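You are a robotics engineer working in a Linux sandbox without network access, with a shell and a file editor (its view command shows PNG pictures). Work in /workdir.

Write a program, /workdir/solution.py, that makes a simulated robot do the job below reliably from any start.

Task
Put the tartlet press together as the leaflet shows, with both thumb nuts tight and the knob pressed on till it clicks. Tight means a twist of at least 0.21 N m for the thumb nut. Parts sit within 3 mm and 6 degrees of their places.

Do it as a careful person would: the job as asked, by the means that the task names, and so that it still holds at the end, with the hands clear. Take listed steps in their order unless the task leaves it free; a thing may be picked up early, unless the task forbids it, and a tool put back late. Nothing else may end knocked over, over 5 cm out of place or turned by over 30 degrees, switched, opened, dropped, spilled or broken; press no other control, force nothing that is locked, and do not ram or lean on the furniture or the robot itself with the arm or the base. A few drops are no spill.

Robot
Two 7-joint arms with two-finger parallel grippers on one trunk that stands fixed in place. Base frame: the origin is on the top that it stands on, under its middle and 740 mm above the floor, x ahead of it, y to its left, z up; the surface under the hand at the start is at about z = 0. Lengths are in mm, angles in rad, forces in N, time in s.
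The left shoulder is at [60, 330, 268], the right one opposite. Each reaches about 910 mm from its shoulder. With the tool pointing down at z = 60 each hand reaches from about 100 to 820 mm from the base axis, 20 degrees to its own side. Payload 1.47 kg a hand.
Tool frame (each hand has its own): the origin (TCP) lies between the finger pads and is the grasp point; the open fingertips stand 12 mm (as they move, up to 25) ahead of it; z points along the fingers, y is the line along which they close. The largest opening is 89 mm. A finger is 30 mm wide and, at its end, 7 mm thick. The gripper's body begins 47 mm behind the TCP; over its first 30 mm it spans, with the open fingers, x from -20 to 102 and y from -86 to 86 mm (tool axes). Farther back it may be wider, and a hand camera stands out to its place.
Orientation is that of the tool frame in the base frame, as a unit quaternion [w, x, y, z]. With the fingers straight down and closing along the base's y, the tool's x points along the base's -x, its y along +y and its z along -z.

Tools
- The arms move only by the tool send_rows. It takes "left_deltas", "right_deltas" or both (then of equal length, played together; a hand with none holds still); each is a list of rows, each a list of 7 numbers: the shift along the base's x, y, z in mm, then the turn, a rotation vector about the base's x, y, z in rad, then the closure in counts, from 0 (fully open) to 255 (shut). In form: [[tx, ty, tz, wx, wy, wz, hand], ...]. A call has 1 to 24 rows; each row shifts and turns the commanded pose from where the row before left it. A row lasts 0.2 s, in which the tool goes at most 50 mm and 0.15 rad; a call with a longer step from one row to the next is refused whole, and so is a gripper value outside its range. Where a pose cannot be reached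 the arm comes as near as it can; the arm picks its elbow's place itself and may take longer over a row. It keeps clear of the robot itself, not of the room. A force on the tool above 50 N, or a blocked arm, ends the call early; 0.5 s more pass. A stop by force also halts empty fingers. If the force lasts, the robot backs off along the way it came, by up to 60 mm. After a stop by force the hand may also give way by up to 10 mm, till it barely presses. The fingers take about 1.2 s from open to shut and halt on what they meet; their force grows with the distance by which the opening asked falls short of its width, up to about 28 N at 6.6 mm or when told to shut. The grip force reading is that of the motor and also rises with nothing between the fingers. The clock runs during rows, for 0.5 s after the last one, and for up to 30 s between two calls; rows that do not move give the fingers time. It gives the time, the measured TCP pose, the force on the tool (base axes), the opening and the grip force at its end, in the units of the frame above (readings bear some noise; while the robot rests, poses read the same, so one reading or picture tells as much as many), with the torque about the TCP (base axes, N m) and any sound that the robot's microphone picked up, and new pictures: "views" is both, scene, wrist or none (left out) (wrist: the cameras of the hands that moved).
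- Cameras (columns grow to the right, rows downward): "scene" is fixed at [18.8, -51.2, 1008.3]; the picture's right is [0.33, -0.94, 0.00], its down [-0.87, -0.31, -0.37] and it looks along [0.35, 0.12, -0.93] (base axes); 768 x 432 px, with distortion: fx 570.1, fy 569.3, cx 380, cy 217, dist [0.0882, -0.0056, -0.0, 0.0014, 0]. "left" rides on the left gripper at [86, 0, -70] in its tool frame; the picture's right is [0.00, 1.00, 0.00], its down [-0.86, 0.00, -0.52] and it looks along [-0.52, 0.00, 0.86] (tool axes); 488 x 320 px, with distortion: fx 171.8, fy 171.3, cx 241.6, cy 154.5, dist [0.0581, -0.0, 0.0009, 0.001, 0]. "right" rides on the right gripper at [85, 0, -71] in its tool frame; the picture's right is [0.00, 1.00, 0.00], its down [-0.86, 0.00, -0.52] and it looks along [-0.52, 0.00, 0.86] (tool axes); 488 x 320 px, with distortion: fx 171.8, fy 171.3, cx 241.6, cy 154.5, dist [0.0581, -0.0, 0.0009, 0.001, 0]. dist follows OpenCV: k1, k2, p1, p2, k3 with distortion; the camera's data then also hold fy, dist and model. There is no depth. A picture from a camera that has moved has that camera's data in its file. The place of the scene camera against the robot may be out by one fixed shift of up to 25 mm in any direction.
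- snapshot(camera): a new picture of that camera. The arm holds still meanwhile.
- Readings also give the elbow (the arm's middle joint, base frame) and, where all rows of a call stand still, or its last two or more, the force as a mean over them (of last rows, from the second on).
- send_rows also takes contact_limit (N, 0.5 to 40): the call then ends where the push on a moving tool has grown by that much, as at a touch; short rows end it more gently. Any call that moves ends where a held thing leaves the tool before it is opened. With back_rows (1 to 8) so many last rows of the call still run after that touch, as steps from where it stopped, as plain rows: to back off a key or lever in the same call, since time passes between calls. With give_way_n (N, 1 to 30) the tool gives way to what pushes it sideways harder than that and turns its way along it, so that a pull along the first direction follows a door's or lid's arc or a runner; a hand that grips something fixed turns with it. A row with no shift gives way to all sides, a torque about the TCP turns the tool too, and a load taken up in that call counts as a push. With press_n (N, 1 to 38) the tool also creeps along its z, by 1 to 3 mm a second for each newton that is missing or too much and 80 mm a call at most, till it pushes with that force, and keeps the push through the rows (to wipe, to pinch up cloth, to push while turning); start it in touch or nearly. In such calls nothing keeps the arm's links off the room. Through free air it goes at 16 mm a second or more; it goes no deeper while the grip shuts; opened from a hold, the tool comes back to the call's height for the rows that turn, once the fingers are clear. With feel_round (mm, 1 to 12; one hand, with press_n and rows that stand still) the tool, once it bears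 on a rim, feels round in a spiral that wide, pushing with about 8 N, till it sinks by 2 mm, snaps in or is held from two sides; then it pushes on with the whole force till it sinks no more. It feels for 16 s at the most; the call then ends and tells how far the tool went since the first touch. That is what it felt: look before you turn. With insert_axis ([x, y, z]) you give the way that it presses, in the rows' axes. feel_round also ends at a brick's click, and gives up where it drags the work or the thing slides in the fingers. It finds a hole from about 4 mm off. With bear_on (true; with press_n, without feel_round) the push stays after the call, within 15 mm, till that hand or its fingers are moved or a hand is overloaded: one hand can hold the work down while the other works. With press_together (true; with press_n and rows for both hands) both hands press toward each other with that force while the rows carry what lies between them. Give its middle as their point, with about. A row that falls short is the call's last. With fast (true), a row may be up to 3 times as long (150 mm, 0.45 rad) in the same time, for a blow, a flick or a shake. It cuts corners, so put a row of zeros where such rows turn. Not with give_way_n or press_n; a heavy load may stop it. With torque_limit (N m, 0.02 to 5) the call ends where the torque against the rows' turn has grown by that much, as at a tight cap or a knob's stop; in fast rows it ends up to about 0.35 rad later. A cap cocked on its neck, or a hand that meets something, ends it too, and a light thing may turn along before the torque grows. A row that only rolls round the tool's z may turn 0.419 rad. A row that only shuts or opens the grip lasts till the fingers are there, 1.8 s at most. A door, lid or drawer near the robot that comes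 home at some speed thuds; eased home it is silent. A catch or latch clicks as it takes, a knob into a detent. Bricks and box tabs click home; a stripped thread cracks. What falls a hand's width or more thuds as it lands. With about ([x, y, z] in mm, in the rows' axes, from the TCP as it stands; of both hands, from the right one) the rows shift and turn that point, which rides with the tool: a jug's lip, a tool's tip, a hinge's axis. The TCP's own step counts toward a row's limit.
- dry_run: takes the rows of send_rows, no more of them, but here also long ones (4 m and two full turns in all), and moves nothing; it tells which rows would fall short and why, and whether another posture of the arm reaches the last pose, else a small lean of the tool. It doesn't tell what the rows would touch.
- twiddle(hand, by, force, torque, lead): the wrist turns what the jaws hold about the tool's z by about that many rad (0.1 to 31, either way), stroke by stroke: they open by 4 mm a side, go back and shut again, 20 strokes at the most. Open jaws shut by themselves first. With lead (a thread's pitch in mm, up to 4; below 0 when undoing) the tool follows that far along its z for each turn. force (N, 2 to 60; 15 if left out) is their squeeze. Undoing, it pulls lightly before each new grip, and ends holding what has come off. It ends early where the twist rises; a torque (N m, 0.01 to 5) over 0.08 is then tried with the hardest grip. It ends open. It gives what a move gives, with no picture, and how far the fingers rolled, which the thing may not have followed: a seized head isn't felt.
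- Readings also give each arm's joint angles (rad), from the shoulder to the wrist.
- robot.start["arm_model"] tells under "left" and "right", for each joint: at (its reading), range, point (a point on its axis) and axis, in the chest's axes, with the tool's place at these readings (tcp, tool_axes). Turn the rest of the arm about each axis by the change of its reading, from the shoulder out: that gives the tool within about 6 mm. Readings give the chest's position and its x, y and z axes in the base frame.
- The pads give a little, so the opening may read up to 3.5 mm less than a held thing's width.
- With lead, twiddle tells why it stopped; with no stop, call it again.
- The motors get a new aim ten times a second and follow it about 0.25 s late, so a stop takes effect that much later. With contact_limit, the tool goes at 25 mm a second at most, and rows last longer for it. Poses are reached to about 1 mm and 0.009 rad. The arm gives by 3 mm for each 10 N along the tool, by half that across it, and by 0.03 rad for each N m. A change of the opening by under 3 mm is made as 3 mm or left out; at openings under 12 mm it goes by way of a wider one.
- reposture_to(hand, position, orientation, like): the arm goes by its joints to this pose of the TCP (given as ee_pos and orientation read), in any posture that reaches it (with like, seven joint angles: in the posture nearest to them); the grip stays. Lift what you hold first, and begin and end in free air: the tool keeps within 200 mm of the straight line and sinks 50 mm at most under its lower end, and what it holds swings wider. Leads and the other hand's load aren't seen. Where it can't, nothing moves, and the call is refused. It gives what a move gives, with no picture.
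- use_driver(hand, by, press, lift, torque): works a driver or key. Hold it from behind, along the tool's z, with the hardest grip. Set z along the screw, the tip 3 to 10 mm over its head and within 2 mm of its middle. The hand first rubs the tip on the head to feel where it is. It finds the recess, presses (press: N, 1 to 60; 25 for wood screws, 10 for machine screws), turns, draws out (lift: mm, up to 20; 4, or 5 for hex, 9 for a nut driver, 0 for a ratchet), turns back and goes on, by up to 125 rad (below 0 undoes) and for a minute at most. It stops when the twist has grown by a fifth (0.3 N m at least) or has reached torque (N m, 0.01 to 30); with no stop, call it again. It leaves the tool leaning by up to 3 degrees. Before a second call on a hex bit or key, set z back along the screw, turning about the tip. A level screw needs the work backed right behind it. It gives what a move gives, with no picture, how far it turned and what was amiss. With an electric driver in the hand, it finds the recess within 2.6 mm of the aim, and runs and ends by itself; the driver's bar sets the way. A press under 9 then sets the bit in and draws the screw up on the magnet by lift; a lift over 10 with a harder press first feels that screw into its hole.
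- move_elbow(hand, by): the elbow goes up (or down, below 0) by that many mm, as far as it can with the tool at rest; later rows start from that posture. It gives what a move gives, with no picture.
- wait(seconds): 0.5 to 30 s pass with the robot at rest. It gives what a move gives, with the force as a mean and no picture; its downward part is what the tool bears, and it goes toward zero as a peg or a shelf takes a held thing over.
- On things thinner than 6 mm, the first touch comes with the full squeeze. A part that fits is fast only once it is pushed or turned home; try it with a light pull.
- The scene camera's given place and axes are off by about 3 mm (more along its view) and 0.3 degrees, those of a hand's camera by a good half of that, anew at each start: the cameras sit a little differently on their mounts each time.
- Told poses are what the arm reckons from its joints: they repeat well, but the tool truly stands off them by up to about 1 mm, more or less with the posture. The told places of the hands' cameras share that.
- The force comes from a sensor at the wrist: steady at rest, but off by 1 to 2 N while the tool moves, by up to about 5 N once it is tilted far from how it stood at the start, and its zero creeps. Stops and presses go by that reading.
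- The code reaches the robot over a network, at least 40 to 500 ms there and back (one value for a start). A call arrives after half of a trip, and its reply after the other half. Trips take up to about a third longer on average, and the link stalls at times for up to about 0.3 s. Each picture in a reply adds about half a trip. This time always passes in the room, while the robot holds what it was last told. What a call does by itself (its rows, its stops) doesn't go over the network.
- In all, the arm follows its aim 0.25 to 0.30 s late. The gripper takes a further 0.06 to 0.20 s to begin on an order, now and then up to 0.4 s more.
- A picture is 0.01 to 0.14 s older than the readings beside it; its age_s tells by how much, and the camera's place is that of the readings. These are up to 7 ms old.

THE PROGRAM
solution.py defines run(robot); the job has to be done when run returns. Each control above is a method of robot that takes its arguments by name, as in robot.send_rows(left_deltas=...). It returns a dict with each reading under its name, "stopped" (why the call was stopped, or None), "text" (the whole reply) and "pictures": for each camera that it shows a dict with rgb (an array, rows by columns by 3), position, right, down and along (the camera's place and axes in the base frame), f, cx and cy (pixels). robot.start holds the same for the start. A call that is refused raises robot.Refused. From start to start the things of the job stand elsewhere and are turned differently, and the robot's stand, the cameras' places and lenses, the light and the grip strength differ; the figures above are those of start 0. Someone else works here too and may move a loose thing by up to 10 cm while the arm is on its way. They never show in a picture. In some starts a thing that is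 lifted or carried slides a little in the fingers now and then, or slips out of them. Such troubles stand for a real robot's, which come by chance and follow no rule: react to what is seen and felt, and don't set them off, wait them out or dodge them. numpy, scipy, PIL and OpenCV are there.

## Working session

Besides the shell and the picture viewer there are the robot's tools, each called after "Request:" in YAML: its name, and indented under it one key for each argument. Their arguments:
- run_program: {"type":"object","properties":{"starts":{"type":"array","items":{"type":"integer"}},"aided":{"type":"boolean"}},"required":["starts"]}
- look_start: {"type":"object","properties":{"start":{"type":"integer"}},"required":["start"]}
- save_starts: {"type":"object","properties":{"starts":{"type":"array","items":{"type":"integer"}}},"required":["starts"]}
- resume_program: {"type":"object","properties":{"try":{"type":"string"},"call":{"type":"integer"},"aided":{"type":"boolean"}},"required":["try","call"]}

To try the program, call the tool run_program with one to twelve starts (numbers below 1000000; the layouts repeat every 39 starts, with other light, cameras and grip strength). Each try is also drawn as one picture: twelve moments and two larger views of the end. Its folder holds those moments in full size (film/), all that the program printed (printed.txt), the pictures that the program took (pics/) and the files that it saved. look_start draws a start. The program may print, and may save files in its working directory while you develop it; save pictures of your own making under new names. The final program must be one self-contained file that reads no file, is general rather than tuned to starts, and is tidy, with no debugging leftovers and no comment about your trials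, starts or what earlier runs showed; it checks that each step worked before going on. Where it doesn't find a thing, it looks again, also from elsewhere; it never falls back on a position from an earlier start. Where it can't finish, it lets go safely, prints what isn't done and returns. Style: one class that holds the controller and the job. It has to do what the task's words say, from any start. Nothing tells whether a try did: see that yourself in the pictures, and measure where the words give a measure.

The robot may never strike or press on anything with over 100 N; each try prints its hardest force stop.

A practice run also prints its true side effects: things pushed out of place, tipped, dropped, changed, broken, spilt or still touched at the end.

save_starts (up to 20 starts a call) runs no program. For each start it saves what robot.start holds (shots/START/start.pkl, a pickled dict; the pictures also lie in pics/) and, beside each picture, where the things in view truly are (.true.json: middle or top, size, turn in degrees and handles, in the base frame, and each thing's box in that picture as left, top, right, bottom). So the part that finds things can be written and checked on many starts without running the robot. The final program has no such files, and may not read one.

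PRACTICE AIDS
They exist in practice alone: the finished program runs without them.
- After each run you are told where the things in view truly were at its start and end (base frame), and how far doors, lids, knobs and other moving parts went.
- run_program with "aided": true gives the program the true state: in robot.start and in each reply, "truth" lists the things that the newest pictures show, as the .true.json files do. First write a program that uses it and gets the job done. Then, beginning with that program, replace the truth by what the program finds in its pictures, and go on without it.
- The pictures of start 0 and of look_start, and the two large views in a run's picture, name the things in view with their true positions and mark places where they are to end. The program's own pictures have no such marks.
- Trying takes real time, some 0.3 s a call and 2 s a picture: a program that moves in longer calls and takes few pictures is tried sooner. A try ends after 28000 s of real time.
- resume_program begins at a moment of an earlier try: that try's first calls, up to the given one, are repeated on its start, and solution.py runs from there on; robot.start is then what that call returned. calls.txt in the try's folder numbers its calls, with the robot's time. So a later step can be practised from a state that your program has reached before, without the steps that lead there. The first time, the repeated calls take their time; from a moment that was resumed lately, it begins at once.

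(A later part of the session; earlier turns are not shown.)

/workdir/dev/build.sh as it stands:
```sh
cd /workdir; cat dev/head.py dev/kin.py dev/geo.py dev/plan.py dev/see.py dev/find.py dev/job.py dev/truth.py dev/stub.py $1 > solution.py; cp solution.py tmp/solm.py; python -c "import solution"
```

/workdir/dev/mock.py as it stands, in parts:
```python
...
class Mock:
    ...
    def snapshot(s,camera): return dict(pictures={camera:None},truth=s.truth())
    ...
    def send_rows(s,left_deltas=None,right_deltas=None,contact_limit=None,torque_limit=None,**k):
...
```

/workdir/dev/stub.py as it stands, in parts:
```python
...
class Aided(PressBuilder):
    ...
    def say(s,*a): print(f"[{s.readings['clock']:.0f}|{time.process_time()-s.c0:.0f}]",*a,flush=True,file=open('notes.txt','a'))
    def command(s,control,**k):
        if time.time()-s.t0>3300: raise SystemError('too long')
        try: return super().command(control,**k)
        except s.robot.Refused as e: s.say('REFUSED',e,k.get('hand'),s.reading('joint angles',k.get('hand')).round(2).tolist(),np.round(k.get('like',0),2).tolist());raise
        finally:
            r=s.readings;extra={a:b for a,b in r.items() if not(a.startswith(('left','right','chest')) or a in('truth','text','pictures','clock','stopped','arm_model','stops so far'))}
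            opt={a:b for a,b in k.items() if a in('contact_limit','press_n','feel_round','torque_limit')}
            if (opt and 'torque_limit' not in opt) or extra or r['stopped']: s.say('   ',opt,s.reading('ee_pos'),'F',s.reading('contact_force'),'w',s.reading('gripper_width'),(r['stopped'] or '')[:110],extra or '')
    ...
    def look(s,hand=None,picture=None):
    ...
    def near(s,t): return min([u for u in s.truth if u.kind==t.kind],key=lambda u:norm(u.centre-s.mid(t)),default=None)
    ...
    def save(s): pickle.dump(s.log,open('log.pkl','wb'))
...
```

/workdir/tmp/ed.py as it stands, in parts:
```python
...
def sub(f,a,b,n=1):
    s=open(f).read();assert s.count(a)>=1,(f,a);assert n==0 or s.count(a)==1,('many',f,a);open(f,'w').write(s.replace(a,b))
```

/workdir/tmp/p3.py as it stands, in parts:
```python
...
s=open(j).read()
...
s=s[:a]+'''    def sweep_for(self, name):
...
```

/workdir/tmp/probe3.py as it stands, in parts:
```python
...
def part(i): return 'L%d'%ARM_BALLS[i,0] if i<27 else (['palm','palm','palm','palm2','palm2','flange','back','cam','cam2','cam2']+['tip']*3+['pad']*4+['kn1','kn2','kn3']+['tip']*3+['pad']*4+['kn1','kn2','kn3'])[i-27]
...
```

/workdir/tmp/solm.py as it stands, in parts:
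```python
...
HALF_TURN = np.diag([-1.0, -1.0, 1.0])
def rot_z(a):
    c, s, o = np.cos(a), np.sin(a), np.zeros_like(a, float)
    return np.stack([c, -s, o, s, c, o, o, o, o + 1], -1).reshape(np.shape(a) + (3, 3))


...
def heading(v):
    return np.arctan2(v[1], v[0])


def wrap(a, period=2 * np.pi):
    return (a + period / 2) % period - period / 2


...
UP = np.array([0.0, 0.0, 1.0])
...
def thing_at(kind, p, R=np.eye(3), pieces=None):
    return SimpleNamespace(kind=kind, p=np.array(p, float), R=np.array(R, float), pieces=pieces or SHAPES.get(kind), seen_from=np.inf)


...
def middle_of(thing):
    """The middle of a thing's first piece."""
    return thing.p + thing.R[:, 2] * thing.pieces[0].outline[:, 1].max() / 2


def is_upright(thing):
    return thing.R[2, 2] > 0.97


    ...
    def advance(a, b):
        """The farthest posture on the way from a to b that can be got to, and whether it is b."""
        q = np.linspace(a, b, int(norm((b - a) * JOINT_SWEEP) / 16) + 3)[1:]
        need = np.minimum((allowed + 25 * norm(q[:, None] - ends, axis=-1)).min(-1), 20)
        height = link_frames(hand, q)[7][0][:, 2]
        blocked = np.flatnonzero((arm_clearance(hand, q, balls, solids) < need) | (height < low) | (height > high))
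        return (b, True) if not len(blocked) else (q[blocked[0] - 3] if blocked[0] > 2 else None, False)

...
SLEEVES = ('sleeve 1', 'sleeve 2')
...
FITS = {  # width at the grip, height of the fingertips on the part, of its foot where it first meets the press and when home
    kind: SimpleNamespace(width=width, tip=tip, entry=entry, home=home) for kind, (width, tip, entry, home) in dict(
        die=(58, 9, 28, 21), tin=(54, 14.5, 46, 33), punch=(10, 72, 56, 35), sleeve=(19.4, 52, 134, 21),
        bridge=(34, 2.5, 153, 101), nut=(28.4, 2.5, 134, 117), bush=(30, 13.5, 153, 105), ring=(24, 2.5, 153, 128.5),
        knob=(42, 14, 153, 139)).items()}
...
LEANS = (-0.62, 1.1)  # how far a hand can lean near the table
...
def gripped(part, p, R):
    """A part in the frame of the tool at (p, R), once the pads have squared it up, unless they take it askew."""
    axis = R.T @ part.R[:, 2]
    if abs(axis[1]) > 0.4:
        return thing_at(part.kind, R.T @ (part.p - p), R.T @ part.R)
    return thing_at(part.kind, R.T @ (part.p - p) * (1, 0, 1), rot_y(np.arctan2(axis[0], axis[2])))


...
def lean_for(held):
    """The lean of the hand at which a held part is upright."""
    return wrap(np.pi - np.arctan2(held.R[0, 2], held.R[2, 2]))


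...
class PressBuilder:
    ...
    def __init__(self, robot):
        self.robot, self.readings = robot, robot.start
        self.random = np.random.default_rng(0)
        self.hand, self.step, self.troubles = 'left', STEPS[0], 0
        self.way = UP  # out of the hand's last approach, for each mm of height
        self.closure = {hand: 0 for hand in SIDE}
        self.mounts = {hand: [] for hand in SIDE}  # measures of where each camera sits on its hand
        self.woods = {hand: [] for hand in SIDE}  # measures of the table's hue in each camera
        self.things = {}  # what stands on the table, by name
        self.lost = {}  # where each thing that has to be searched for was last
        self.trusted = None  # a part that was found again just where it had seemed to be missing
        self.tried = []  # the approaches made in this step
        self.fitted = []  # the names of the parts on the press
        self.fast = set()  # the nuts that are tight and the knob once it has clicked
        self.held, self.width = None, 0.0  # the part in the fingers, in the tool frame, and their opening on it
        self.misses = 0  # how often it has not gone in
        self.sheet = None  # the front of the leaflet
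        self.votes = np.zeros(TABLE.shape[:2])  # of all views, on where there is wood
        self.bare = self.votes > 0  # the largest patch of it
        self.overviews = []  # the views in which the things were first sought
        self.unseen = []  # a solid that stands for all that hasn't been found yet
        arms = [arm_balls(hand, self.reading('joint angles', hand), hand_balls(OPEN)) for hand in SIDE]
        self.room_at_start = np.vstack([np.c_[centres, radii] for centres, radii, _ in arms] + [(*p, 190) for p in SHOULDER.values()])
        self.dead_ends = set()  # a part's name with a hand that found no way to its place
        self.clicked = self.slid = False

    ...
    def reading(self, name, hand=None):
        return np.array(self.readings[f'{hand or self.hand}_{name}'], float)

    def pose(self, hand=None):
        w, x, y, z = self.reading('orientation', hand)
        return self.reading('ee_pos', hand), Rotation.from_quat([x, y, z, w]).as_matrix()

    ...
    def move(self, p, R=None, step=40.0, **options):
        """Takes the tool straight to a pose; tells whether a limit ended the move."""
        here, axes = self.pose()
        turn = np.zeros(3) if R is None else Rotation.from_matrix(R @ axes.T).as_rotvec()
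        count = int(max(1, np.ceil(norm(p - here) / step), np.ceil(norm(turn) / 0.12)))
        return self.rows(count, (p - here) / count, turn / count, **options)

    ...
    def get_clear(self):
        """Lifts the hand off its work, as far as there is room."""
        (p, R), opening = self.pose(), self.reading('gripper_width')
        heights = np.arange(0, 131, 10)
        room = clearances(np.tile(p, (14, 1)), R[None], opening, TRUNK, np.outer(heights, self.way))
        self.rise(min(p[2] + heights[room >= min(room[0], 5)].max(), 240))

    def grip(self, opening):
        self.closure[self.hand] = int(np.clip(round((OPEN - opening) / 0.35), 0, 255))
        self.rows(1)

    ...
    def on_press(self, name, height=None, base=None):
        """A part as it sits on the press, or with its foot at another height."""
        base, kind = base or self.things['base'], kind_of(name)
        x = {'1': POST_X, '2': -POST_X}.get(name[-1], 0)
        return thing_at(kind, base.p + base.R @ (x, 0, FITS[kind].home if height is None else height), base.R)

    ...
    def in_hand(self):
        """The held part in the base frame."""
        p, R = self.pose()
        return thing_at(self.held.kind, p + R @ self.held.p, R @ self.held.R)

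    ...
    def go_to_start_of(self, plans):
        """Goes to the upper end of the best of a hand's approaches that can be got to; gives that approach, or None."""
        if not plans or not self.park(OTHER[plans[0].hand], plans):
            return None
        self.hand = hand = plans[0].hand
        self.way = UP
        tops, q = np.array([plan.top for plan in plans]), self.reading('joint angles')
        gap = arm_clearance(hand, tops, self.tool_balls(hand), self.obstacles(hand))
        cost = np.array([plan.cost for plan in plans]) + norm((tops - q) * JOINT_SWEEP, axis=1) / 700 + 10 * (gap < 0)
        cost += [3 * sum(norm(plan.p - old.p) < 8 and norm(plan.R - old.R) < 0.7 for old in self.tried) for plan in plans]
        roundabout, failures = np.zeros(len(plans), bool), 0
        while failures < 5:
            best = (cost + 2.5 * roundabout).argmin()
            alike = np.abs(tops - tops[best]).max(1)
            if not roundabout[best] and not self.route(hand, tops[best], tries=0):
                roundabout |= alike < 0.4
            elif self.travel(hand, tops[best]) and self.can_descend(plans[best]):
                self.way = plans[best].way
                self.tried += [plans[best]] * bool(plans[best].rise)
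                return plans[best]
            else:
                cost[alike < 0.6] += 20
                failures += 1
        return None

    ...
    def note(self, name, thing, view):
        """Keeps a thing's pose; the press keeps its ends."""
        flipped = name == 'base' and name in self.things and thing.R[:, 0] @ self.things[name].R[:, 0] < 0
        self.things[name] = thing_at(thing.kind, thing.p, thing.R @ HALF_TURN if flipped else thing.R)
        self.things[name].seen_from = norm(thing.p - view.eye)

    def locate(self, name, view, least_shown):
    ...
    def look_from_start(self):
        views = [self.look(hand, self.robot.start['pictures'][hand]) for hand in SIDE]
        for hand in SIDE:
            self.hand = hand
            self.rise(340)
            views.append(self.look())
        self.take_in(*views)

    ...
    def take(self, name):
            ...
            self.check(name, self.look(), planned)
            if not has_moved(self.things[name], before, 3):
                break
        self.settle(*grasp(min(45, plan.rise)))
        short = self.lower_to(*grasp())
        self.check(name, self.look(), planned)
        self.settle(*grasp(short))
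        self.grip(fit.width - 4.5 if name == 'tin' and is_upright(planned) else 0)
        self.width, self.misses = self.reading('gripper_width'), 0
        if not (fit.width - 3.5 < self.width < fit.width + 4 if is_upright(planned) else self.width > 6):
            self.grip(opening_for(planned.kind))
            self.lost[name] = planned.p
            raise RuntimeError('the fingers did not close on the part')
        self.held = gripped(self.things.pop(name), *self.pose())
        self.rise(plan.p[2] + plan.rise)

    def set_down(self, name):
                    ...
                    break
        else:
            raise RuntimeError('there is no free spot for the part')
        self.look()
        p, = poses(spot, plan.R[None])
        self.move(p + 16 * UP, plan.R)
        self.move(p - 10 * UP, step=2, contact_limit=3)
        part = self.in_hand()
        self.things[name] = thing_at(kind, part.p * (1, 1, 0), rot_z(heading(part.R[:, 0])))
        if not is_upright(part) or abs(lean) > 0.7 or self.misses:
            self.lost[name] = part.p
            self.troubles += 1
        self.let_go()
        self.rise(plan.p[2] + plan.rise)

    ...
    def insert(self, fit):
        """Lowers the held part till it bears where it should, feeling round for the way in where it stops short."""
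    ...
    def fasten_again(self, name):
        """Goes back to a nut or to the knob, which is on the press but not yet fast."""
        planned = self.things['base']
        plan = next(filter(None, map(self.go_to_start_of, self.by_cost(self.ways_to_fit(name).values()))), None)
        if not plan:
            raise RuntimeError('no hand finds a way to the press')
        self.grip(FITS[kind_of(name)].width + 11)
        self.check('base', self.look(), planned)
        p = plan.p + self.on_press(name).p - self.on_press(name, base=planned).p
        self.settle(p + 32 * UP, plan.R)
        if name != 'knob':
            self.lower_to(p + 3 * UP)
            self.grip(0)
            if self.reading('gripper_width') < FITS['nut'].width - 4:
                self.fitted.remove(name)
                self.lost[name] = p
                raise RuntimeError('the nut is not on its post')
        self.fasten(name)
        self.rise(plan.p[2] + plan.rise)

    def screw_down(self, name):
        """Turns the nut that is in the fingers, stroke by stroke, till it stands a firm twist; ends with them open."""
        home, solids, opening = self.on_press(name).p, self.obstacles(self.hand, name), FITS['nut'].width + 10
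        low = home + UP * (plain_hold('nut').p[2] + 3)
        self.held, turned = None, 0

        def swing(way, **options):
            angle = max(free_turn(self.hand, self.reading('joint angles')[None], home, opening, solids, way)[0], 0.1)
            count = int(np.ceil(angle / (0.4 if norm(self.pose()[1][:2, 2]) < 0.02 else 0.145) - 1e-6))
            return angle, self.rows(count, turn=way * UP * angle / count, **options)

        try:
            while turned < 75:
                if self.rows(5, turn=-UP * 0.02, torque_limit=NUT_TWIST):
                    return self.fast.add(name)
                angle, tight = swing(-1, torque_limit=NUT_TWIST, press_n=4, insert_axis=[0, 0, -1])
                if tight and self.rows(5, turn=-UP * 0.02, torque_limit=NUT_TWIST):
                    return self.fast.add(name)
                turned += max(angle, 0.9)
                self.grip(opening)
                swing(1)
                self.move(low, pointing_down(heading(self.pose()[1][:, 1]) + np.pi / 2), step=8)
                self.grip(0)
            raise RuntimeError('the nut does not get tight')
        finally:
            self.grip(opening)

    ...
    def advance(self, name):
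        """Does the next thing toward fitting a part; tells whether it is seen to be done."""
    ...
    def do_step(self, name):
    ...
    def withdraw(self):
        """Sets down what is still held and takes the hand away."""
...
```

View /workdir/tmp/a.png

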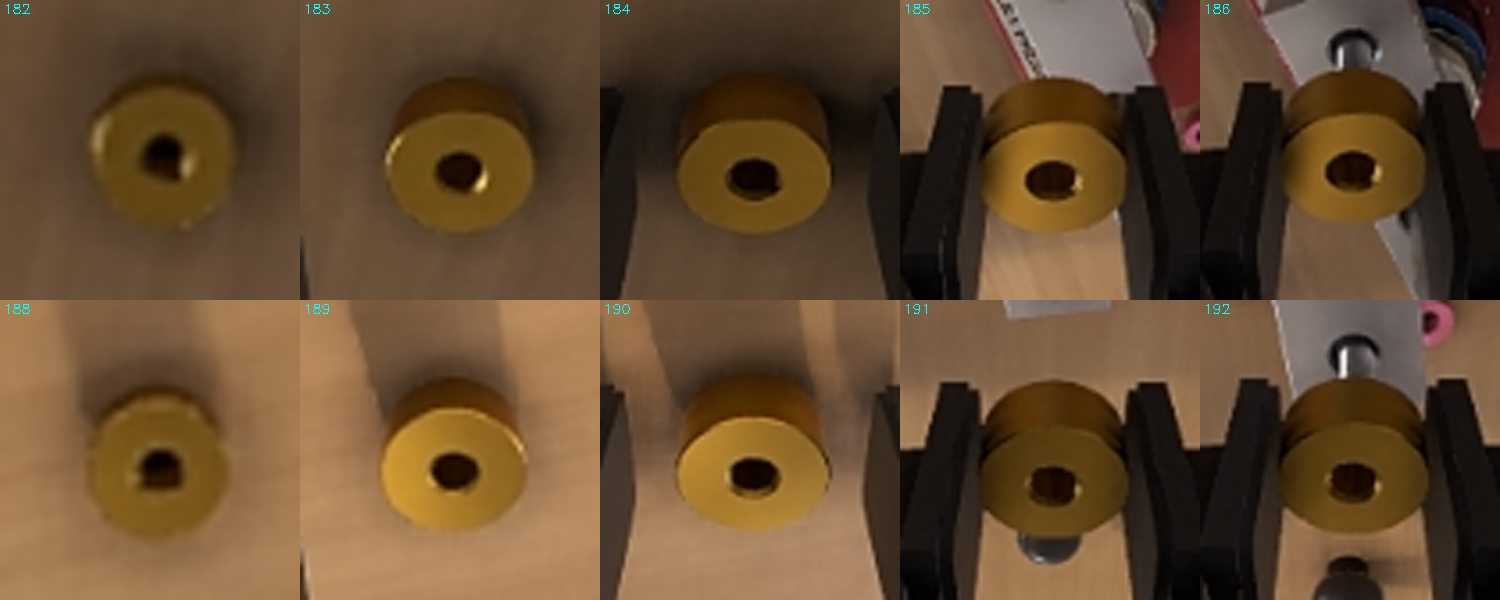

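```bash
cd /workdir; python - <<'E'
import re,glob
out=[]
for f in sorted(glob.glob('runs/01[5-9]*/notes.txt')+glob.glob('runs/021*/notes.txt')):
    T=open(f).read().splitlines()
    for i,a in enumerate(T):
        if '>> fit nut' in a:
            z=t0=t1=z1=None
            for b in T[i+1:i+25]:
                m=re.match(r"\[(\d+)\|\d+\]\s+\{'contact_limit': 4\} \[\s*\S+\s+\S+\s+(\S+?)\s*\]",b)
                if m and z is None: z=float(m[2]);t0=int(m[1])
                m=re.match(r"\[(\d+)\|\d+\]\s+\{'torque_limit': 0.3\} \[\s*\S+\s+\S+\s+(\S+?)\s*\]",b)
                if m: t1=int(m[1]);z1=float(m[2]);break
                if '>>' in b: break
            out.append((z,t1 and t0 and t1-t0))
print(sorted(out,key=lambda x:x[0] or 0))
E
grep -A14 ">> fit nut" runs/021_start230/notes.txt | cut -c1-200 | tail -12
```

```text
[(None, None), (None, None), (None, None), (None, None), (None, None), (None, None), (None, None), (None, None), (None, None), (None, None), (None, None), (None, None), (None, None), (None, None), (None, None), (None, None), (None, None), (None, None), (None, None), (151.0, 93), (151.2, 93), (151.3, 97), (151.3, 130), (151.4, 105), (151.6, 113), (151.6, 135), (151.6, 111), (151.6, 134), (151.7, 104), (151.7, 93), (151.7, 91), (151.7, 89), (151.7, 93), (151.8, 310), (151.8, 93), (151.8, 81), (151.8, 84), (151.8, 94), (151.9, 122), (151.9, 96), (151.9, 106), (151.9, 100), (152.0, 82), (152.0, 93), (152.0, 101), (152.0, 91), (152.0, 86), (152.1, 103), (152.1, 92), (152.2, 82), (152.2, 94), (152.2, 89), (152.2, 84), (152.3, 83), (152.3, 85), (152.3, 97), (152.4, 91), (152.4, 109), (152.4, 81), (152.4, 94), (152.4, 101), (152.4, 131), (152.5, 93), (152.6, 81), (152.6, None), (152.7, 83), (152.7, 94), (152.8, 83), (152.8, 90), (152.9, None), (152.9, 97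), (152.9, 137), (153.0, 90), (153.0, 82), (153.5, 82), (154.1, 228), (155.5, 81), (156.4, 84), (157.4, 95), (157.7, 97), (157.8, 94), (158.0, 95), (158.0, 102), (158.2, 103), (158.2, 97), (158.4, 94), (158.4, 97), (158.4, 97), (158.4, None), (158.5, 170), (158.6, 112), (158.8, 100), (159.0, 102), (159.0, 100), (159.1, 106), (159.1, 96), (159.1, 96), (159.1, 110), (159.1, 94), (159.3, 101), (159.4, 96), (159.5, 99), (161.1, 89), (164.0, 145)]
[929|193] plan left [210. -45.  27.] yaw 1.05 lean 0.0 rise 190 cost 0.1
[931|193]   check #122 nut 2 z 217 err [-0.7, 1.6] 
[935|194]   check #123 nut 2 z 73 err [0.9, 1.9] 
[941|194]     {'contact_limit': 4} [210.8 -44.6  26.9] F [-0.2 -0.2  0.1] w 47.2  
--
[2261|402] >> fit nut 1
[2265|404] plan left [362. 219. 145.] yaw 0.79 lean -0.0 rise 75 cost 1.6
[2265|404]   check #302 base z 220 err [-0.3, 0.8] yaw 0.3 
[2267|405]   check #303 base z 170 err [-0.0, 0.6] yaw 0.5 
[2273|405]     {'contact_limit': 4} [361.9 219.3 152.6] F [ 0.6 -0.2 -0.8] w 28.8  
[2304|406] GAVE UP too long
[2304|406] end ['die', 'tin', 'punch', 'sleeve 1', 'sleeve 2', 'bridge', 'nut 1']
```

```bash
cd /workdir; awk '$2>2004 && $2<2050' runs/021_start252/calls.txt | cut -c1-100; cat dev/xbase.py
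```

```text
1056 2005.5 s reposture_to
1057 2005.9 s dry_run
1058 2006.4 s snapshot
1059 2008.5 s send_rows
1060 2008.9 s snapshot
1061 2010.9 s send_rows
1062 2012.9 s send_rows
1063 2014.9 s send_rows
1064 2019.3 s send_rows
1065 2021.1 s send_rows
1066 2025.1 s send_rows
1067 2026.3 s send_rows
1068 2028.1 s send_rows
1069 2030.1 s send_rows
1070 2034.4 s send_rows
1071 2036.1 s send_rows
1072 2040.0 s send_rows
1073 2041.2 s send_rows
1074 2043.1 s send_rows
1075 2045.1 s send_rows
1076 2049.3 s send_rows
import numpy as np, pickle, os, time
from scipy.spatial.transform import Rotation as Rot
def Rq(q): return Rot.from_quat([q[1],q[2],q[3],q[0]])
def down(yaw,tilt=0):
    return Rot.from_euler('z',yaw)*Rot.from_euler('y',np.pi)*Rot.from_euler('y',tilt)
class X:
    def __init__(s,robot):
        s.r=robot; s.st=robot.start; s.log=[]; s.g={'left':0,'right':0}; s.js=[]
        s.p={h:np.array(s.st[h+'_ee_pos']) for h in('left','right')}
        s.R={h:Rq(s.st[h+'_orientation']) for h in('left','right')}
    def sync(s,h):
        s.p[h]=np.array(s.st[h+'_ee_pos']);s.R[h]=Rq(s.st[h+'_orientation'])
    def rep(s,h,tag=''):
        st=s.st
        print(tag,h,st[h+'_ee_pos'],'F',st[h+'_contact_force'],'T',st[h+'_torque'],'w',st[h+'_gripper_width'],st[h+'_grasp_force'],st['stopped'],st['clock'],{k:v for k,v in st.items() if not(k.startswith(('left_','right_','chest','left joints','right joints')) or k in('truth','text','pictures','clock','stopped'))})
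    def move(s,h,p=None,R=None,g=None,step=45,rs=.14,**k):
        if g is not None: s.g[h]=g
        p=s.p[h] if p is None else np.array([a if a is not None else b for a,b in zip(p,s.p[h])],float)
        R=s.R[h] if R is None else R
        d=p-s.p[h];w=(R*s.R[h].inv()).as_rotvec()
        n=int(max(1,np.ceil(np.linalg.norm(d)/step),np.ceil(np.linalg.norm(w)/rs)))
        row=[*(d/n),*(w/n),s.g[h]]
        s.p[h]=p;s.R[h]=R
        while n>0:
            m=min(n,24);n-=m
            s.st=s.r.send_rows(**{h+'_deltas':[list(map(float,row))]*m},**k)
            if s.st['stopped']: s.sync(h);break
        s.rep(h,str(np.round(p,1)))
    def still(s,h,n,**k):
        s.st=s.r.send_rows(**{h+'_deltas':[[0,0,0,0,0,0,s.g[h]]]*n},**k); s.rep(h,'still')
    def snap(s,h,name):
        r=s.r.snapshot(camera=h); s.log.append((name,r,s.st)); pickle.dump(s.log,open('log.pkl','wb')); return r
```

```bash
cd /workdir; cat > solution.py <<'E'
import numpy as np
def run(robot):
    def go(rows,tag,**k):
        r=robot.send_rows(left_deltas=rows,**k)
        print(tag,r['left_ee_pos'],'F',r['left_contact_force'],'T',r['left_torque'][2],'w',r['left_gripper_width'],(r['stopped'] or '')[:50],r.get('heard',''));return r
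    def nuts():
        r=robot.snapshot(camera='left');print('   ',[(np.round(t['centre'],1).tolist(),t['tilt'],t['yaw']) for t in r['truth'] if 'nut' in t['name']])
    go([[0,0,0,0,0,0,255]],'start');nuts()
    go([[0,0,-2.5,0,0,0,255]]*8,'lower',contact_limit=4);nuts()
    go([[0,0,0,0,0,0,255]]*8,'press',press_n=4,insert_axis=[0,0,-1],give_way_n=2);nuts()
    for k in range(4):
        r=go([[0,0,0,0,0,-.4,255]]*9,'turn',press_n=4,insert_axis=[0,0,-1],torque_limit=.3);nuts()
        go([[0,0,1,0,0,0,255]]*5,'pull',contact_limit=4);nuts()
        go([[0,0,0,0,0,0,143]],'open');nuts()
        go([[0,0,0,0,0,.4,143]]*9,'back')
        z=robot.send_rows(left_deltas=[[0,0,0,0,0,0,143]])['left_ee_pos'][2]
        go([[0,0,(147-z)/3,0,0,0,143]]*3,'down')
        go([[0,0,0,0,0,0,255]],'shut')
E
```

```text
(no output)
```

Request:
resume_program:
  try: "021_start252"
  call: 1061
  aided: true

```text
start 252: the program ran to its end; ended at 2081 s after 46 calls; force stops 0; side effects: tp nut0 is still touched; picture: runs/022_start252/film.png
truly, at the start (base frame, mm): tartlet press base middle [144.0, 160.0, 67.0], turned -88.0 degrees; press die middle [292.0, 240.0, 12.0], turned 4.0 degrees; fluted tartlet tin middle [428.0, 529.0, 11.0], turned 149.0 degrees; press punch middle [362.0, 121.0, 58.0], turned -41.0 degrees; spacer sleeve middle [298.0, 552.0, 52.0], turned -118.0 degrees; spacer sleeve middle [260.0, 481.0, 52.0], turned -118.0 degrees; press bridge middle [368.0, -18.0, 8.0], turned -126.0 degrees; guide bush middle [281.0, 112.0, 12.0], turned 103.0 degrees; stop ring middle [217.0, 27.0, 5.0], turned 71.0 degrees; thumb nut middle [394.0, 236.0, 7.0], turned -130.0 degrees; thumb nut middle [366.0, 379.0, 7.0], turned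 -66.0 degrees; palm knob middle [183.0, -154.0, 18.0], turned -33.0 degrees; peg rack middle [279.0, 517.0, 17.0], turned -118.0 degrees; leaflet middle [604.0, 328.0, 133.0], turned -94.0 degrees
truly, at the end (base frame, mm): tartlet press base middle [177.0, 145.0, 67.0], turned -83.0 degrees; press die middle [177.0, 145.0, 33.0], turned -32.0 degrees; fluted tartlet tin middle [176.0, 144.0, 44.0], turned -116.0 degrees; press punch middle [174.0, 144.0, 93.0], turned 19.0 degrees; spacer sleeve middle [185.0, 84.0, 61.0], turned -172.0 degrees; press bridge middle [177.0, 146.0, 109.0], turned -84.0 degrees; guide bush middle [281.0, 112.0, 12.0], turned 103.0 degrees; stop ring middle [217.0, 27.0, 5.0], turned 71.0 degrees; thumb nut middle [184.0, 84.0, 124.0], turned -8.0 degrees; palm knob middle [183.0, -154.0, 18.0], turned -33.0 degrees
3, 142.3] F [0.6, -0.1, 3.5] T 0.02 w 28.7  
    [([184.0, 84.0, 124.0], 180, -102.0), ([170.0, 206.0, 124.0], 0, -130.0)]
pull [183.9, 83.2, 145.6] F [0.4, -1.5, -1.5] T 0.01 w 28.7  
    [([184.0, 84.0, 127.0], 180, -101.0), ([170.0, 206.0, 124.0], 0, -130.0)]
open [183.8, 83.2, 145.8] F [-0.2, -0.9, -0.6] T 0.01 w 39.3  
    [([184.0, 84.0, 124.0], 180, -102.0), ([170.0, 206.0, 124.0], 0, -130.0)]
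back [183.8, 83.5, 146.5] F [-0.2, -1.0, -0.4] T 0.02 w 39.3  
down [183.8, 83.5, 146.4] F [-0.3, -0.9, -0.4] T 0.02 w 39.3  
shut [184.1, 83.5, 146.5] F [1.5, -0.8, -0.2] T 0.02 w 28.7  
turn [184.1, 83.2, 144.9] F [0.6, -1.2, 3.1] T 0.04 w 27.7  
    [([184.0, 83.0, 124.0], 180, 64.0), ([170.0, 206.0, 124.0], 0, -130.0)]
pull [184.1, 83.8, 148.6] F [0.2, -1.0, -1.2] T 0.01 w 27.7  
    [([184.0, 84.0, 128.0], 180, 64.0), ([170.0, 206.0, 124.0], 0, -130.0)]
open [184.1, 83.8, 148.8] F [-0.2, -0.9, -0.4] T 0.01 w 38.9  
    [([184.0, 84.0, 124.0], 180, 63.0), ([170.0, 206.0, 124.0], 0, -130.0)]
back [184.1, 83.8, 148.8] F [-0.2, -0.8, -0.3] T 0.02 w 38.9  
down [184.0, 83.8, 147.8] F [0.0, -0.8, -0.2] T 0.02 w 38.9  
shut [184.1, 83.7, 148.1] F [0.0, -1.1, 0.2] T 0.02 w 28.4  
turn [184.3, 83.9, 145.8] F [0.7, -0.2, 3.6] T 0.02 w 27.7  
    [([184.0, 83.0, 124.0], 180, -152.0), ([170.0, 206.0, 124.0], 0, -130.0)]
pull [184.3, 84.2, 146.7] F [0.5, -1.4, -0.3] T 0.02 w 27.7 stopped in row 5 (left hand): the force on the too 
    [([184.0, 83.0, 125.0], 180, -152.0), ([170.0, 206.0, 124.0], 0, -130.0)]
open [184.3, 84.1, 146.7] F [-0.1, -1.1, -0.3] T 0.02 w 39.3  
    [([184.0, 83.0, 124.0], 180, -153.0), ([170.0, 206.0, 124.0], 0, -130.0)]
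back [184.1, 83.2, 146.9] F [0.1, -1.0, -0.3] T 0.01 w 39.3  
down [183.7, 83.4, 146.9] F [-0.1, -0.9, -0.5] T 0.02 w 39.3  
shut [184.0, 83.3, 147.0] F [1.6, -1.1, -0.3] T 0.01 w 28.4  
turn [184.4, 83.2, 144.8] F [-0.1, -0.2, 5.5] T 0.05 w 27.7  
    [([184.0, 83.0, 124.0], 180, -8.0), ([170.0, 206.0, 124.0], 0, -130.0)]
pull [184.2, 84.1, 145.5] F [0.7, -2.0, -0.5] T 0.01 w 27.7 stopped in row 5 (left hand): the force on the too 
    [([184.0, 84.0, 125.0], 180, -8.0), ([170.0, 206.0, 124.0], 0, -130.0)]
open [184.2, 84.1, 145.7] F [0.0, -0.9, -0.6] T 0.01 w 38.9  
    [([184.0, 84.0, 124.0], 180, -8.0), ([170.0, 206.0, 124.0], 0, -130.0)]
back [183.9, 83.5, 145.9] F [0.0, -0.9, -0.5] T 0.03 w 38.9  
down [184.1, 83.5, 146.8] F [-0.1, -1.0, -0.5] T 0.01 w 38.9  
shut [184.1, 83.4, 146.8] F [0.5, -1.1, -0.3] T 0.01 w 28.7
```

```bash
cd /workdir; head -12 runs/022_start252/printed.txt | cut -c1-200; grep -c . runs/019*/printed.txt | head -20; grep -h "slipped" runs/0{08,09,10,11,12,13,14,15,16,17,18,19}*/printed.txt | sort | uniq -c; ls -d runs/0{08,09,10,11,12,13,14,15,16,17,18,19}* | wc -l
```

```text
start [183.2, 83.3, 165.2] F [-0.2, -0.9, -1.1] T 0.02 w 28.7  
    [([183.0, 83.0, 146.0], 180, 104.0), ([170.0, 206.0, 124.0], 0, -130.0)]
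lower [184.1, 83.1, 157.4] F [0.1, -0.4, -0.2] T 0.02 w 28.7 stopped in row 5 (left hand): the force on the too 
    [([184.0, 82.0, 139.0], 180, 104.0), ([170.0, 206.0, 124.0], 0, -130.0)]
press [184.0, 83.9, 152.1] F [0.5, -0.9, -0.9] T 0.02 w 28.7  
    [([184.0, 83.0, 133.0], 180, 104.0), ([170.0, 206.0, 124.0], 0, -130.0)]
turn [184.0, 83.3, 142.3] F [0.6, -0.1, 3.5] T 0.02 w 28.7  
    [([184.0, 84.0, 124.0], 180, -102.0), ([170.0, 206.0, 124.0], 0, -130.0)]
pull [183.9, 83.2, 145.6] F [0.4, -1.5, -1.5] T 0.01 w 28.7  
    [([184.0, 84.0, 127.0], 180, -101.0), ([170.0, 206.0, 124.0], 0, -130.0)]
open [183.8, 83.2, 145.8] F [-0.2, -0.9, -0.6] T 0.01 w 39.3  
    [([184.0, 84.0, 124.0], 180, -102.0), ([170.0, 206.0, 124.0], 0, -130.0)]
runs/019_start128/printed.txt:0
runs/019_start152/printed.txt:2
runs/019_start167/printed.txt:0
runs/019_start169/printed.txt:0
runs/019_start170/printed.txt:3
runs/019_start173/printed.txt:1
runs/019_start174/printed.txt:14
runs/019_start176/printed.txt:1
runs/019_start177/printed.txt:15
runs/019_start180/printed.txt:1
runs/019_start190/printed.txt:0
runs/019_start193/printed.txt:0
      3 bridge: the part slipped out of the fingers
      2 bush: the part slipped out of the fingers
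      5 die: the part slipped out of the fingers
      1 knob: the part slipped out of the fingers
      4 nut 1: the part slipped out of the fingers
      3 nut 2: the part slipped out of the fingers
      7 punch: the part slipped out of the fingers
      1 ring: the part slipped out of the fingers
      3 sleeve 1: the part slipped out of the fingers
      1 sleeve 2: the part slipped out of the fingers
      2 tin: the part slipped out of the fingers
87
```

```bash
cd /workdir; cat tmp/ed.py; python - <<'E'
import sys;sys.path.insert(0,'tmp')
from ed import *
sub(g,'''def is_upright(thing):''','''def turned_over(thing):
    return thing_at(thing.kind, 2 * middle_of(thing) - thing.p, thing.R * (-1, 1, -1))


def is_upright(thing):''')
sub(j,'''    return wrap(np.pi - np.arctan2(held.R[0, 2], held.R[2, 2]))''','''    return wrap(np.pi - np.arctan2(held.R[0, 2], held.R[2, 2]) - np.mean(LEANS)) + np.mean(LEANS)''')
sub(j,'''        self.misses = 0  # how often it has not gone in
''','''        self.misses = 0  # how often it has not gone in
        self.facing = UP  # the way that its top pointed when it was set down
''')
sub(j,'''                self.way = plans[best].way
                self.tried += [plans[best]] * bool(plans[best].rise)
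''','''                self.way = plans[best].way
                if plans[best].rise:
                    self.tried.append(plans[best])
''')
sub(j,'''        """Keeps a thing's pose; the press keeps its ends."""
        flipped = name == 'base' and name in self.things and thing.R[:, 0] @ self.things[name].R[:, 0] < 0
        self.things[name] = thing_at(thing.kind, thing.p, thing.R @ HALF_TURN if flipped else thing.R)
        self.things[name].seen_from = norm(thing.p - view.eye)
''','''        """Keeps a thing's pose; the press keeps its ends and a nut its faces, though they look alike."""
        swapped = name == 'base' and name in self.things and thing.R[:, 0] @ self.things[name].R[:, 0] < 0
        thing = thing_at(thing.kind, thing.p, thing.R @ HALF_TURN if swapped else thing.R)
        if name == self.step and thing.kind == 'nut' and thing.R[:, 2] @ self.facing < -0.2:
            thing = turned_over(thing)
        thing.seen_from = norm(thing.p - view.eye)
        self.things[name] = thing
''')
sub(j,'''        self.width, self.misses = self.reading('gripper_width'), 0
''','''        self.width, self.misses = self.reading('gripper_width'), 0
''')
sub(j,'''        self.held = gripped(self.things.pop(name), *self.pose())
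''','''        self.held, self.facing = gripped(self.things.pop(name), *self.pose()), UP
''')
sub(j,'''        self.things[name] = thing_at(kind, part.p * (1, 1, 0), rot_z(heading(part.R[:, 0])))
''','''        self.things[name], self.facing = thing_at(kind, part.p * (1, 1, 0), rot_z(heading(part.R[:, 0]))), part.R[:, 2]
''')
sub(j,'''        """Turns the nut that is in the fingers, stroke by stroke, till it stands a firm twist; ends with them open."""
''','''        """Turns the nut that is in the fingers, stroke by stroke, till it stands a firm twist, and opens them.

        A nut that is the wrong way up sinks without taking the thread; it is pulled off again and kept hold of."""
''')
sub(j,'''                turned += max(angle, 0.9)
                self.grip(opening)
''','''                doubtful = turned > 55 or (not turned and self.pose()[0][2] < low[2] - 1)
                turned += max(angle, 0.9)
                self.grip(opening)
''')
sub(j,'''                self.grip(0)
            raise RuntimeError('the nut does not get tight')
        finally:
            self.grip(opening)
''','''                self.grip(0)
                if doubtful and not self.move(low + 10 * UP, step=1, contact_limit=4):
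                    self.fitted.remove(name)
                    self.held = turned_over(gripped(self.on_press(name, FITS['nut'].home + 10), *self.pose()))
                    self.width = self.reading('gripper_width')
                    raise RuntimeError('the nut is the wrong way up')
            raise RuntimeError('the nut does not get tight')
        finally:
            if not self.held:
                self.grip(opening)
''')
E
cat > dev/x_nut.py <<'E'

class Flipper(Aided):
    def run(s):
        s.look_from_start()
        for name in ('die',*SLEEVES,'bridge'): s.do_step(name)
        for name in ('nut 1','nut 2'):
            s.step=name;s.facing=UP;s.things[name]=turned_over(s.things[name]);s.facing=-UP;s.troubles=0;s.tried=[];clear=True
            for _ in range(20):
                try:
                    if not clear: clear=True;s.get_clear()
                    if s.held and s.held.R[2,2]<=-.98: break
                    s.advance(name)
                except (RuntimeError,s.robot.Refused) as e: s.troubles+=1;clear=False
            s.look();t=s.held and s.near(s.in_hand());s.say('FLIPPED',name,t and t.tilt);s.save()
            s.do_step(name)
        s.withdraw()
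Aided0,Aided=Aided,Flipper
E
sed -i 's/s.t0>3300/s.t0>5000/' dev/stub.py
sh dev/build.sh dev/x_nut.py
```

```text
g='dev/geo.py';j='dev/job.py';f='dev/find.py';k='dev/kin.py';se='dev/see.py';pl='dev/plan.py';st='dev/stub.py'
def sub(f,a,b,n=1):
    s=open(f).read();assert s.count(a)>=1,(f,a);assert n==0 or s.count(a)==1,('many',f,a);open(f,'w').write(s.replace(a,b))
```

Request:
run_program:
  starts: [235,246]
  aided: true

```text
start 235: the program ran to its end; ended at 1207 s after 601 calls; force stops 0; side effects: none; picture: runs/023_start235/film.png
truly, at the start (base frame, mm): tartlet press base middle [376.0, 161.0, 67.0], turned 20.0 degrees; press die middle [434.0, 466.0, 12.0], turned -104.0 degrees; fluted tartlet tin middle [492.0, 278.0, 11.0], turned -81.0 degrees; press punch middle [227.0, 240.0, 58.0], turned 171.0 degrees; spacer sleeve middle [574.0, 438.0, 52.0], turned -132.0 degrees; spacer sleeve middle [521.0, 378.0, 52.0], turned -132.0 degrees; press bridge middle [101.0, -163.0, 8.0], turned 79.0 degrees; guide bush middle [142.0, 35.0, 12.0], turned 100.0 degrees; stop ring middle [224.0, 79.0, 5.0], turned -131.0 degrees; thumb nut middle [350.0, 375.0, 7.0], turned -26.0 degrees; thumb nut middle [145.0, 145.0, 7.0], turned -19.0 degrees; palm knob middle [199.0, -56.0, 18.0], turned -115.0 degrees; leaflet middle [542.0, -54.0, 133.0], turned -126.0 degrees; peg rack middle [548.0, 408.0, 17.0], turned -132.0 degrees
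truly, at the end (base frame, mm): tartlet press base middle [375.0, 161.0, 67.0], turned 20.0 degrees; press die middle [375.0, 161.0, 33.0], turned -118.0 degrees; fluted tartlet tin middle [492.0, 278.0, 11.0], turned -81.0 degrees; press punch middle [227.0, 240.0, 58.0], turned 171.0 degrees; spacer sleeve middle [317.0, 139.0, 61.0], turned 94.0 degrees; spacer sleeve middle [433.0, 182.0, 61.0], turned 166.0 degrees; press bridge middle [375.0, 160.0, 109.0], turned 20.0 degrees; guide bush middle [142.0, 35.0, 12.0], turned 100.0 degrees; stop ring middle [224.0, 79.0, 5.0], turned -131.0 degrees; thumb nut middle [434.0, 182.0, 124.0], turned 17.0 degrees; thumb nut middle [317.0, 139.0, 124.0], turned 135.0 degrees; palm knob middle [199.0, -56.0, 18.0], turned -115.0 degrees
nut 2: the nut is the wrong way up
nut 2: the nut 2 is not where it was

start 246: the program ran to its end; ended at 1319 s after 786 calls; force stops 0; side effects: none; picture: runs/023_start246/film.png
truly, at the start (base frame, mm): tartlet press base middle [302.0, 121.0, 67.0], turned -5.0 degrees; press die middle [119.0, 194.0, 12.0], turned -178.0 degrees; fluted tartlet tin middle [395.0, 236.0, 11.0], turned -9.0 degrees; press punch middle [391.0, 489.0, 58.0], turned 140.0 degrees; press bridge middle [417.0, -58.0, 8.0], turned -173.0 degrees; guide bush middle [439.0, -147.0, 12.0], turned 177.0 degrees; stop ring middle [231.0, -31.0, 5.0], turned 175.0 degrees; thumb nut middle [188.0, 268.0, 7.0], turned -41.0 degrees; thumb nut middle [271.0, -133.0, 7.0], turned -22.0 degrees; palm knob middle [82.0, 60.0, 18.0], turned 65.0 degrees; leaflet middle [592.0, 279.0, 133.0], turned -98.0 degrees; peg rack middle [202.0, 496.0, 17.0], turned -59.0 degrees
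truly, at the end (base frame, mm): tartlet press base middle [302.0, 120.0, 67.0], turned -5.0 degrees; press die middle [301.0, 121.0, 33.0], turned -103.0 degrees; fluted tartlet tin middle [395.0, 236.0, 11.0], turned -9.0 degrees; press punch middle [391.0, 489.0, 58.0], turned 140.0 degrees; spacer sleeve middle [240.0, 125.0, 61.0], turned -90.0 degrees; spacer sleeve middle [364.0, 115.0, 61.0], turned -16.0 degrees; press bridge middle [301.0, 121.0, 109.0], turned 175.0 degrees; guide bush middle [439.0, -147.0, 12.0], turned 177.0 degrees; stop ring middle [231.0, -31.0, 5.0], turned 175.0 degrees; thumb nut middle [240.0, 126.0, 124.0], turned -73.0 degrees; thumb nut middle [363.0, 115.0, 124.0], turned -30.0 degrees; palm knob middle [82.0, 60.0, 18.0], turned 65.0 degrees
nut 1: the nut is the wrong way up
nut 1: the part slipped out of the fingers
```

```bash
cd /workdir; for r in 235 246; do echo == $r; awk '/HOME.*bridge/{f=1} f' runs/023_start$r/notes.txt | grep -E "FLIPPED|TROUBLE|>>|HOME|tilt|torque|end " | grep -v "z [0-9][0-9] err" | cut -c1-130 | head -90; done
```

```text
== 235
[310|45] HOME #37 bridge True 0.76 shown 0.94 true [ 0.4 -0.3  0. ]
[310|45] >> take nut 1
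[320|49]   check #38 nut 1 z 221 err [-0.9, -2.0] tilt 180/0 
[341|49] >> fit nut 1
[341|49] >> set_down nut 1
[361|53] >> search nut 1
[396|58] >> take nut 1
[425|62] FLIPPED nut 1 0
[425|62] >> fit nut 1
[545|67]     {'torque_limit': 0.3, 'press_n': 4} [432.8 181.6 145.9] F [-0.6 -0.2 -0.6] w 28.1 stopped in row 7 (left hand): the t
[546|67]     {'torque_limit': 0.3} [433.6 181.5 145.9] F [-0.2  0.4 -0.4] w 28.1 stopped in row 2 (left hand): the torque grew by 
[550|67] HOME #53 nut 1 True 0.59 shown 0.91 true [1.4 0.5 0. ]
[550|67] >> take nut 2
[557|70]   check #54 nut 2 z 221 err [-0.1, 0.8] tilt 180/0 
[578|70] >> fit nut 2
[578|70] >> set_down nut 2
[596|74] >> search nut 2
[605|75] NOTE #59 nut 2 [308.   4.   0.] -> [309.  -1.  14.] err [-1.4, -0.9] tilt 90/90
[628|80] >> take nut 2
[636|82]   check #63 nut 2 z 226 err [-0.0, -1.5] tilt 90/90 
[659|82] >> fit nut 2
[659|82] >> set_down nut 2
[680|85] >> search nut 2
[710|93] >> take nut 2
[726|99]   check #72 nut 2 z 218 err [-1.2, -0.3] tilt 0/180 
[747|99] FLIPPED nut 2 180
[747|99] >> fit nut 2
[778|102] TROUBLE fit the nut is the wrong way up
[780|102] >> fit nut 2
[780|102] >> set_down nut 2
[796|105] >> search nut 2
[800|105] NOTE #80 nut 2 [308.   4.   0.] -> [319.  22.   0.] err [-1.7, -0.5] tilt 0/180
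[828|110] NOTE #83 nut 2 [319.  22.  14.] -> [320.  22.   0.] err [-0.7, -0.8] tilt 0/180
[828|110] >> take nut 2
[840|114]   check #84 nut 2 z 222 err [0.1, -0.4] tilt 180/180 
[845|114] TROUBLE take the nut 2 is not where it was
[849|114] >> search nut 2
[853|115] NOTE #86 nut 2 [321.  23.  14.] -> [241.  37.   0.] err [0.7, -0.8] tilt 0/180
[886|127] NOTE #89 nut 2 [241.  37.  14.] -> [240.  37.   0.] err [-0.2, -0.8] tilt 0/180
[886|127] >> take nut 2
[899|130]   check #90 nut 2 z 222 err [0.1, 0.6] tilt 180/180 
[920|131] >> fit nut 2
[920|131] >> set_down nut 2
[940|134] >> search nut 2
[944|135] NOTE #95 nut 2 [308.   3.   0.] -> [312.  17.  14.] err [0.3, -0.8] tilt 90/90
[974|140] NOTE #98 nut 2 [312.   3.  14.] -> [312.  18.  13.] err [-0.5, 0.2] tilt 91/90
[974|140] >> take nut 2
[983|140]   check #99 nut 2 z 224 err [-0.1, 0.8] tilt 89/90 
[1002|141] >> fit nut 2
[1002|141] >> set_down nut 2
[1002|141] HELD #102 nut moved [-0.2  0.  -0.1] tilt 91 | err [-1.4 -0.5  1.8] true tilt 90
[1019|144] >> search nut 2
[1053|149] >> take nut 2
[1084|154] >> fit nut 2
[1194|158]     {'torque_limit': 0.3, 'press_n': 4} [316.8 138.8 145.4] F [-0.6 -0.3 -1.2] w 28.1 stopped in row 14 (left hand): th
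[1195|158]     {'torque_limit': 0.3} [317.1 138.9 145.4] F [ 0.3  0.7 -1.3] w 28.1 stopped in row 3 (left hand): the torque grew b
[1199|159] HOME #113 nut 2 True 0.56 shown 0.91 true [-0.4  0.5  0. ]
[1199|159] >> withdraw
[1207|159] end ['die', 'sleeve 1', 'sleeve 2', 'bridge', 'nut 1', 'nut 2']
== 246
[246|35] HOME #32 bridge True 0.74 shown 0.91 true [ 1.2 -0.5  0. ]
[246|35] >> take nut 1
[256|41]   check #33 nut 1 z 221 err [-1.2, -1.4] tilt 180/0 
[273|41] >> fit nut 1
[273|41] >> set_down nut 1
[288|44] >> search nut 1
[291|45] NOTE #38 nut 1 [452.   4.   0.] -> [461.  15.  14.] err [-1.5, 0.6] tilt 90/90
[322|52] >> take nut 1
[333|53]   check #42 nut 1 z 226 err [-0.7, 1.0] tilt 90/90 
[350|54] >> fit nut 1
[350|54] >> set_down nut 1
[365|57] >> search nut 1
[389|63] >> take nut 1
[399|66]   check #51 nut 1 z 217 err [-0.2, -0.2] tilt 0/180 
[416|66] FLIPPED nut 1 180
[416|66] >> fit nut 1
[443|69] TROUBLE fit the nut is the wrong way up
[445|69] >> fit nut 1
[445|69] >> set_down nut 1
[459|72] >> search nut 1
[463|73] NOTE #59 nut 1 [355. -43.   0.] -> [335. -40.   0.] err [-0.7, -0.6] tilt 0/180
[498|80] NOTE #63 nut 1 [335. -40.  14.] -> [336. -39.   0.] err [-0.4, 0.5] tilt 0/180
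[498|80] >> take nut 1
[513|85]   check #64 nut 1 z 222 err [-0.6, 0.8] tilt 180/180 
[529|86] >> fit nut 1
[529|86] >> set_down nut 1
[537|89] HELD #68 nut kept [0. 0. 0.] tilt 84 | err [ 3.3 -0.1 -2.3] true tilt 87
[546|89] >> search nut 1
[550|90] NOTE #69 nut 1 [308. -92.   0.] -> [293. -93.  14.] err [-0.8, -1.1] tilt 90/90
[572|95] >> take nut 1
[587|96]   check #73 nut 1 z 226 err [1.3, 0.3] tilt 90/90 
[604|96] >> fit nut 1
[604|96] >> set_down nut 1
[621|99] >> search nut 1
[648|106] >> take nut 1
[681|110] >> fit nut 1
[683|111] TROUBLE fit the part slipped out of the fingers
[685|111] >> search nut 1
[693|111] HOME #85 nut 1 False -0.14 shown 0.9 true [ 16.6 -39.3 -96. ]
[696|112] HOME #86 nut 1 False -0.05 shown 0.91 true [ 16.6 -39.3 -96. ]
[701|113] HOME #87 nut 1 False 0.0 shown 0.92 true [ 16.6 -39.3 -96. ]
[705|113] HOME #88 nut 1 False -0.04 shown 0.87 true [ 16.6 -39.3 -96. ]
[712|114] HOME #89 nut 1 False 0.0 shown 0.0 true [ 16.6 -39.3 -96. ]
[717|115] HOME #90 nut 1 False 0.0 shown 0.0 true [ 16.6 -39.3 -96. ]
[720|115] HOME #91 nut 1 False 0.04 shown 0.9 true [ 16.6 -39.3 -96. ]
[727|117] HOME #92 nut 1 False 0.16 shown 0.89 true [ 16.6 -39.3 -96. ]
[731|118] HOME #93 nut 1 False 0.03 shown 0.9 true [ 16.6 -39.3 -96. ]
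[746|119] HOME #94 nut 1 False 0.09 shown 0.92 true [ 16.6 -39.3 -96. ]
[750|119] HOME #95 nut 1 False -0.05 shown 0.88 true [ 16.6 -39.3 -96. ]
[754|119] HOME #96 nut 1 False 0.0 shown 0.0 true [ 16.6 -39.3 -96. ]
[766|120] HOME #97 nut 1 False 0.0 shown 0.0 true [ 16.6 -39.3 -96. ]
[777|121] HOME #98 nut 1 False -0.02 shown 0.13 true [ 16.6 -39.3 -96. ]
[786|122] HOME #99 nut 1 False 0.0 shown 0.0 true [ 16.6 -39.3 -96. ]
[792|123] HOME #100 nut 1 False 0.0 shown 0.0 true [ 16.6 -39.3 -96. ]
[799|123] HOME #101 nut 1 False 0.0 shown 0.04 true [ 16.6 -39.3 -96. ]
[805|124] HOME #102 nut 1 False 0.0 shown 0.0 true [ 16.6 -39.3 -96. ]
[816|126] HOME #103 nut 1 False -0.1 shown 0.89 true [ 16.6 -39.3 -96. ]
[822|126] HOME #104 nut 1 False 0.0 shown 0.0 true [ 16.6 -39.3 -96. ]
[831|127] HOME #105 nut 1 False 0.0 shown 0.0 true [ 16.6 -39.3 -96. ]
[837|127] HOME #106 nut 1 False 0.0 shown 0.0 true [ 16.6 -39.3 -96. ]
[845|129] HOME #107 nut 1 False -0.06 shown 0.88 true [ 16.6 -39.3 -96. ]
[860|130] HOME #108 nut 1 False 0.0 shown 0.0 true [ 16.6 -39.3 -96. ]
[868|130] HOME #109 nut 1 False 0.0 shown 0.89 true [ 16.6 -39.3 -96. ]
[874|131] HOME #110 nut 1 False 0.0 shown 0.0 true [ 16.6 -39.3 -96. ]
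[879|132] HOME #111 nut 1 False -0.03 shown 0.89 true [ 16.6 -39.3 -96. ]
[884|132] HOME #112 nut 1 False 0.0 shown 0.0 true [ 16.6 -39.3 -96. ]
[891|133] HOME #113 nut 1 False -0.01 shown 0.89 true [ 16.6 -39.3 -96. ]
[895|134] HOME #114 nut 1 False 0.0 shown 0.0 true [ 16.6 -39.3 -96. ]
[898|134] HOME #115 nut 1 False 0.0 shown 0.06 true [ 16.6 -39.3 -96. ]
[905|135] HOME #116 nut 1 False 0.01 shown 0.89 true [ 16.6 -39.3 -96. ]
[910|135] HOME #117 nut 1 False -0.02 shown 0.89 true [ 16.6 -39.3 -96. ]
[935|141] >> take nut 1
[966|145] >> fit nut 1
[966|145] >> set_down nut 1
[980|148] >> take nut 1
[1005|153] >> fit nut 1
[1102|156]     {'torque_limit': 0.3, 'press_n': 4} [362.  116.1 145.5] F [-0.6 -0.1  0.7] w 28.1 stopped in row 13 (right hand): t
[1103|156]     {'torque_limit': 0.3} [362.4 115.7 145.6] F [-0.7 -0.1  1.3] w 28.3 stopped in row 3 (right hand): the torque grew 
[1106|157] HOME #132 nut 1 True 0.52 shown 0.91 true [ 0.3 -0.6  0. ]
[1106|157] >> take nut 2
[1111|158]   check #133 nut 2 z 222 err [0.3, 1.1] tilt 180/0 
[1128|159] >> fit nut 2
[1128|159] >> set_down nut 2
[1146|162] >> search nut 2
[1171|168] >> take nut 2
[1198|174] FLIPPED nut 2 0
[1198|174] >> fit nut 2
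[1308|178]     {'torque_limit': 0.3, 'press_n': 4} [240.  125.8 145.6] F [-0.4  0.6  0.8] w 28.1 stopped in row 9 (right hand): th
[1309|178]     {'torque_limit': 0.3} [239.9 125.7 145.7] F [0.1 0.1 0.5] w 28.1 stopped in row 3 (right hand): the torque grew by 
[1312|178] HOME #148 nut 2 True 0.59 shown 0.91 true [ 1.3 -0.2  0. ]
```

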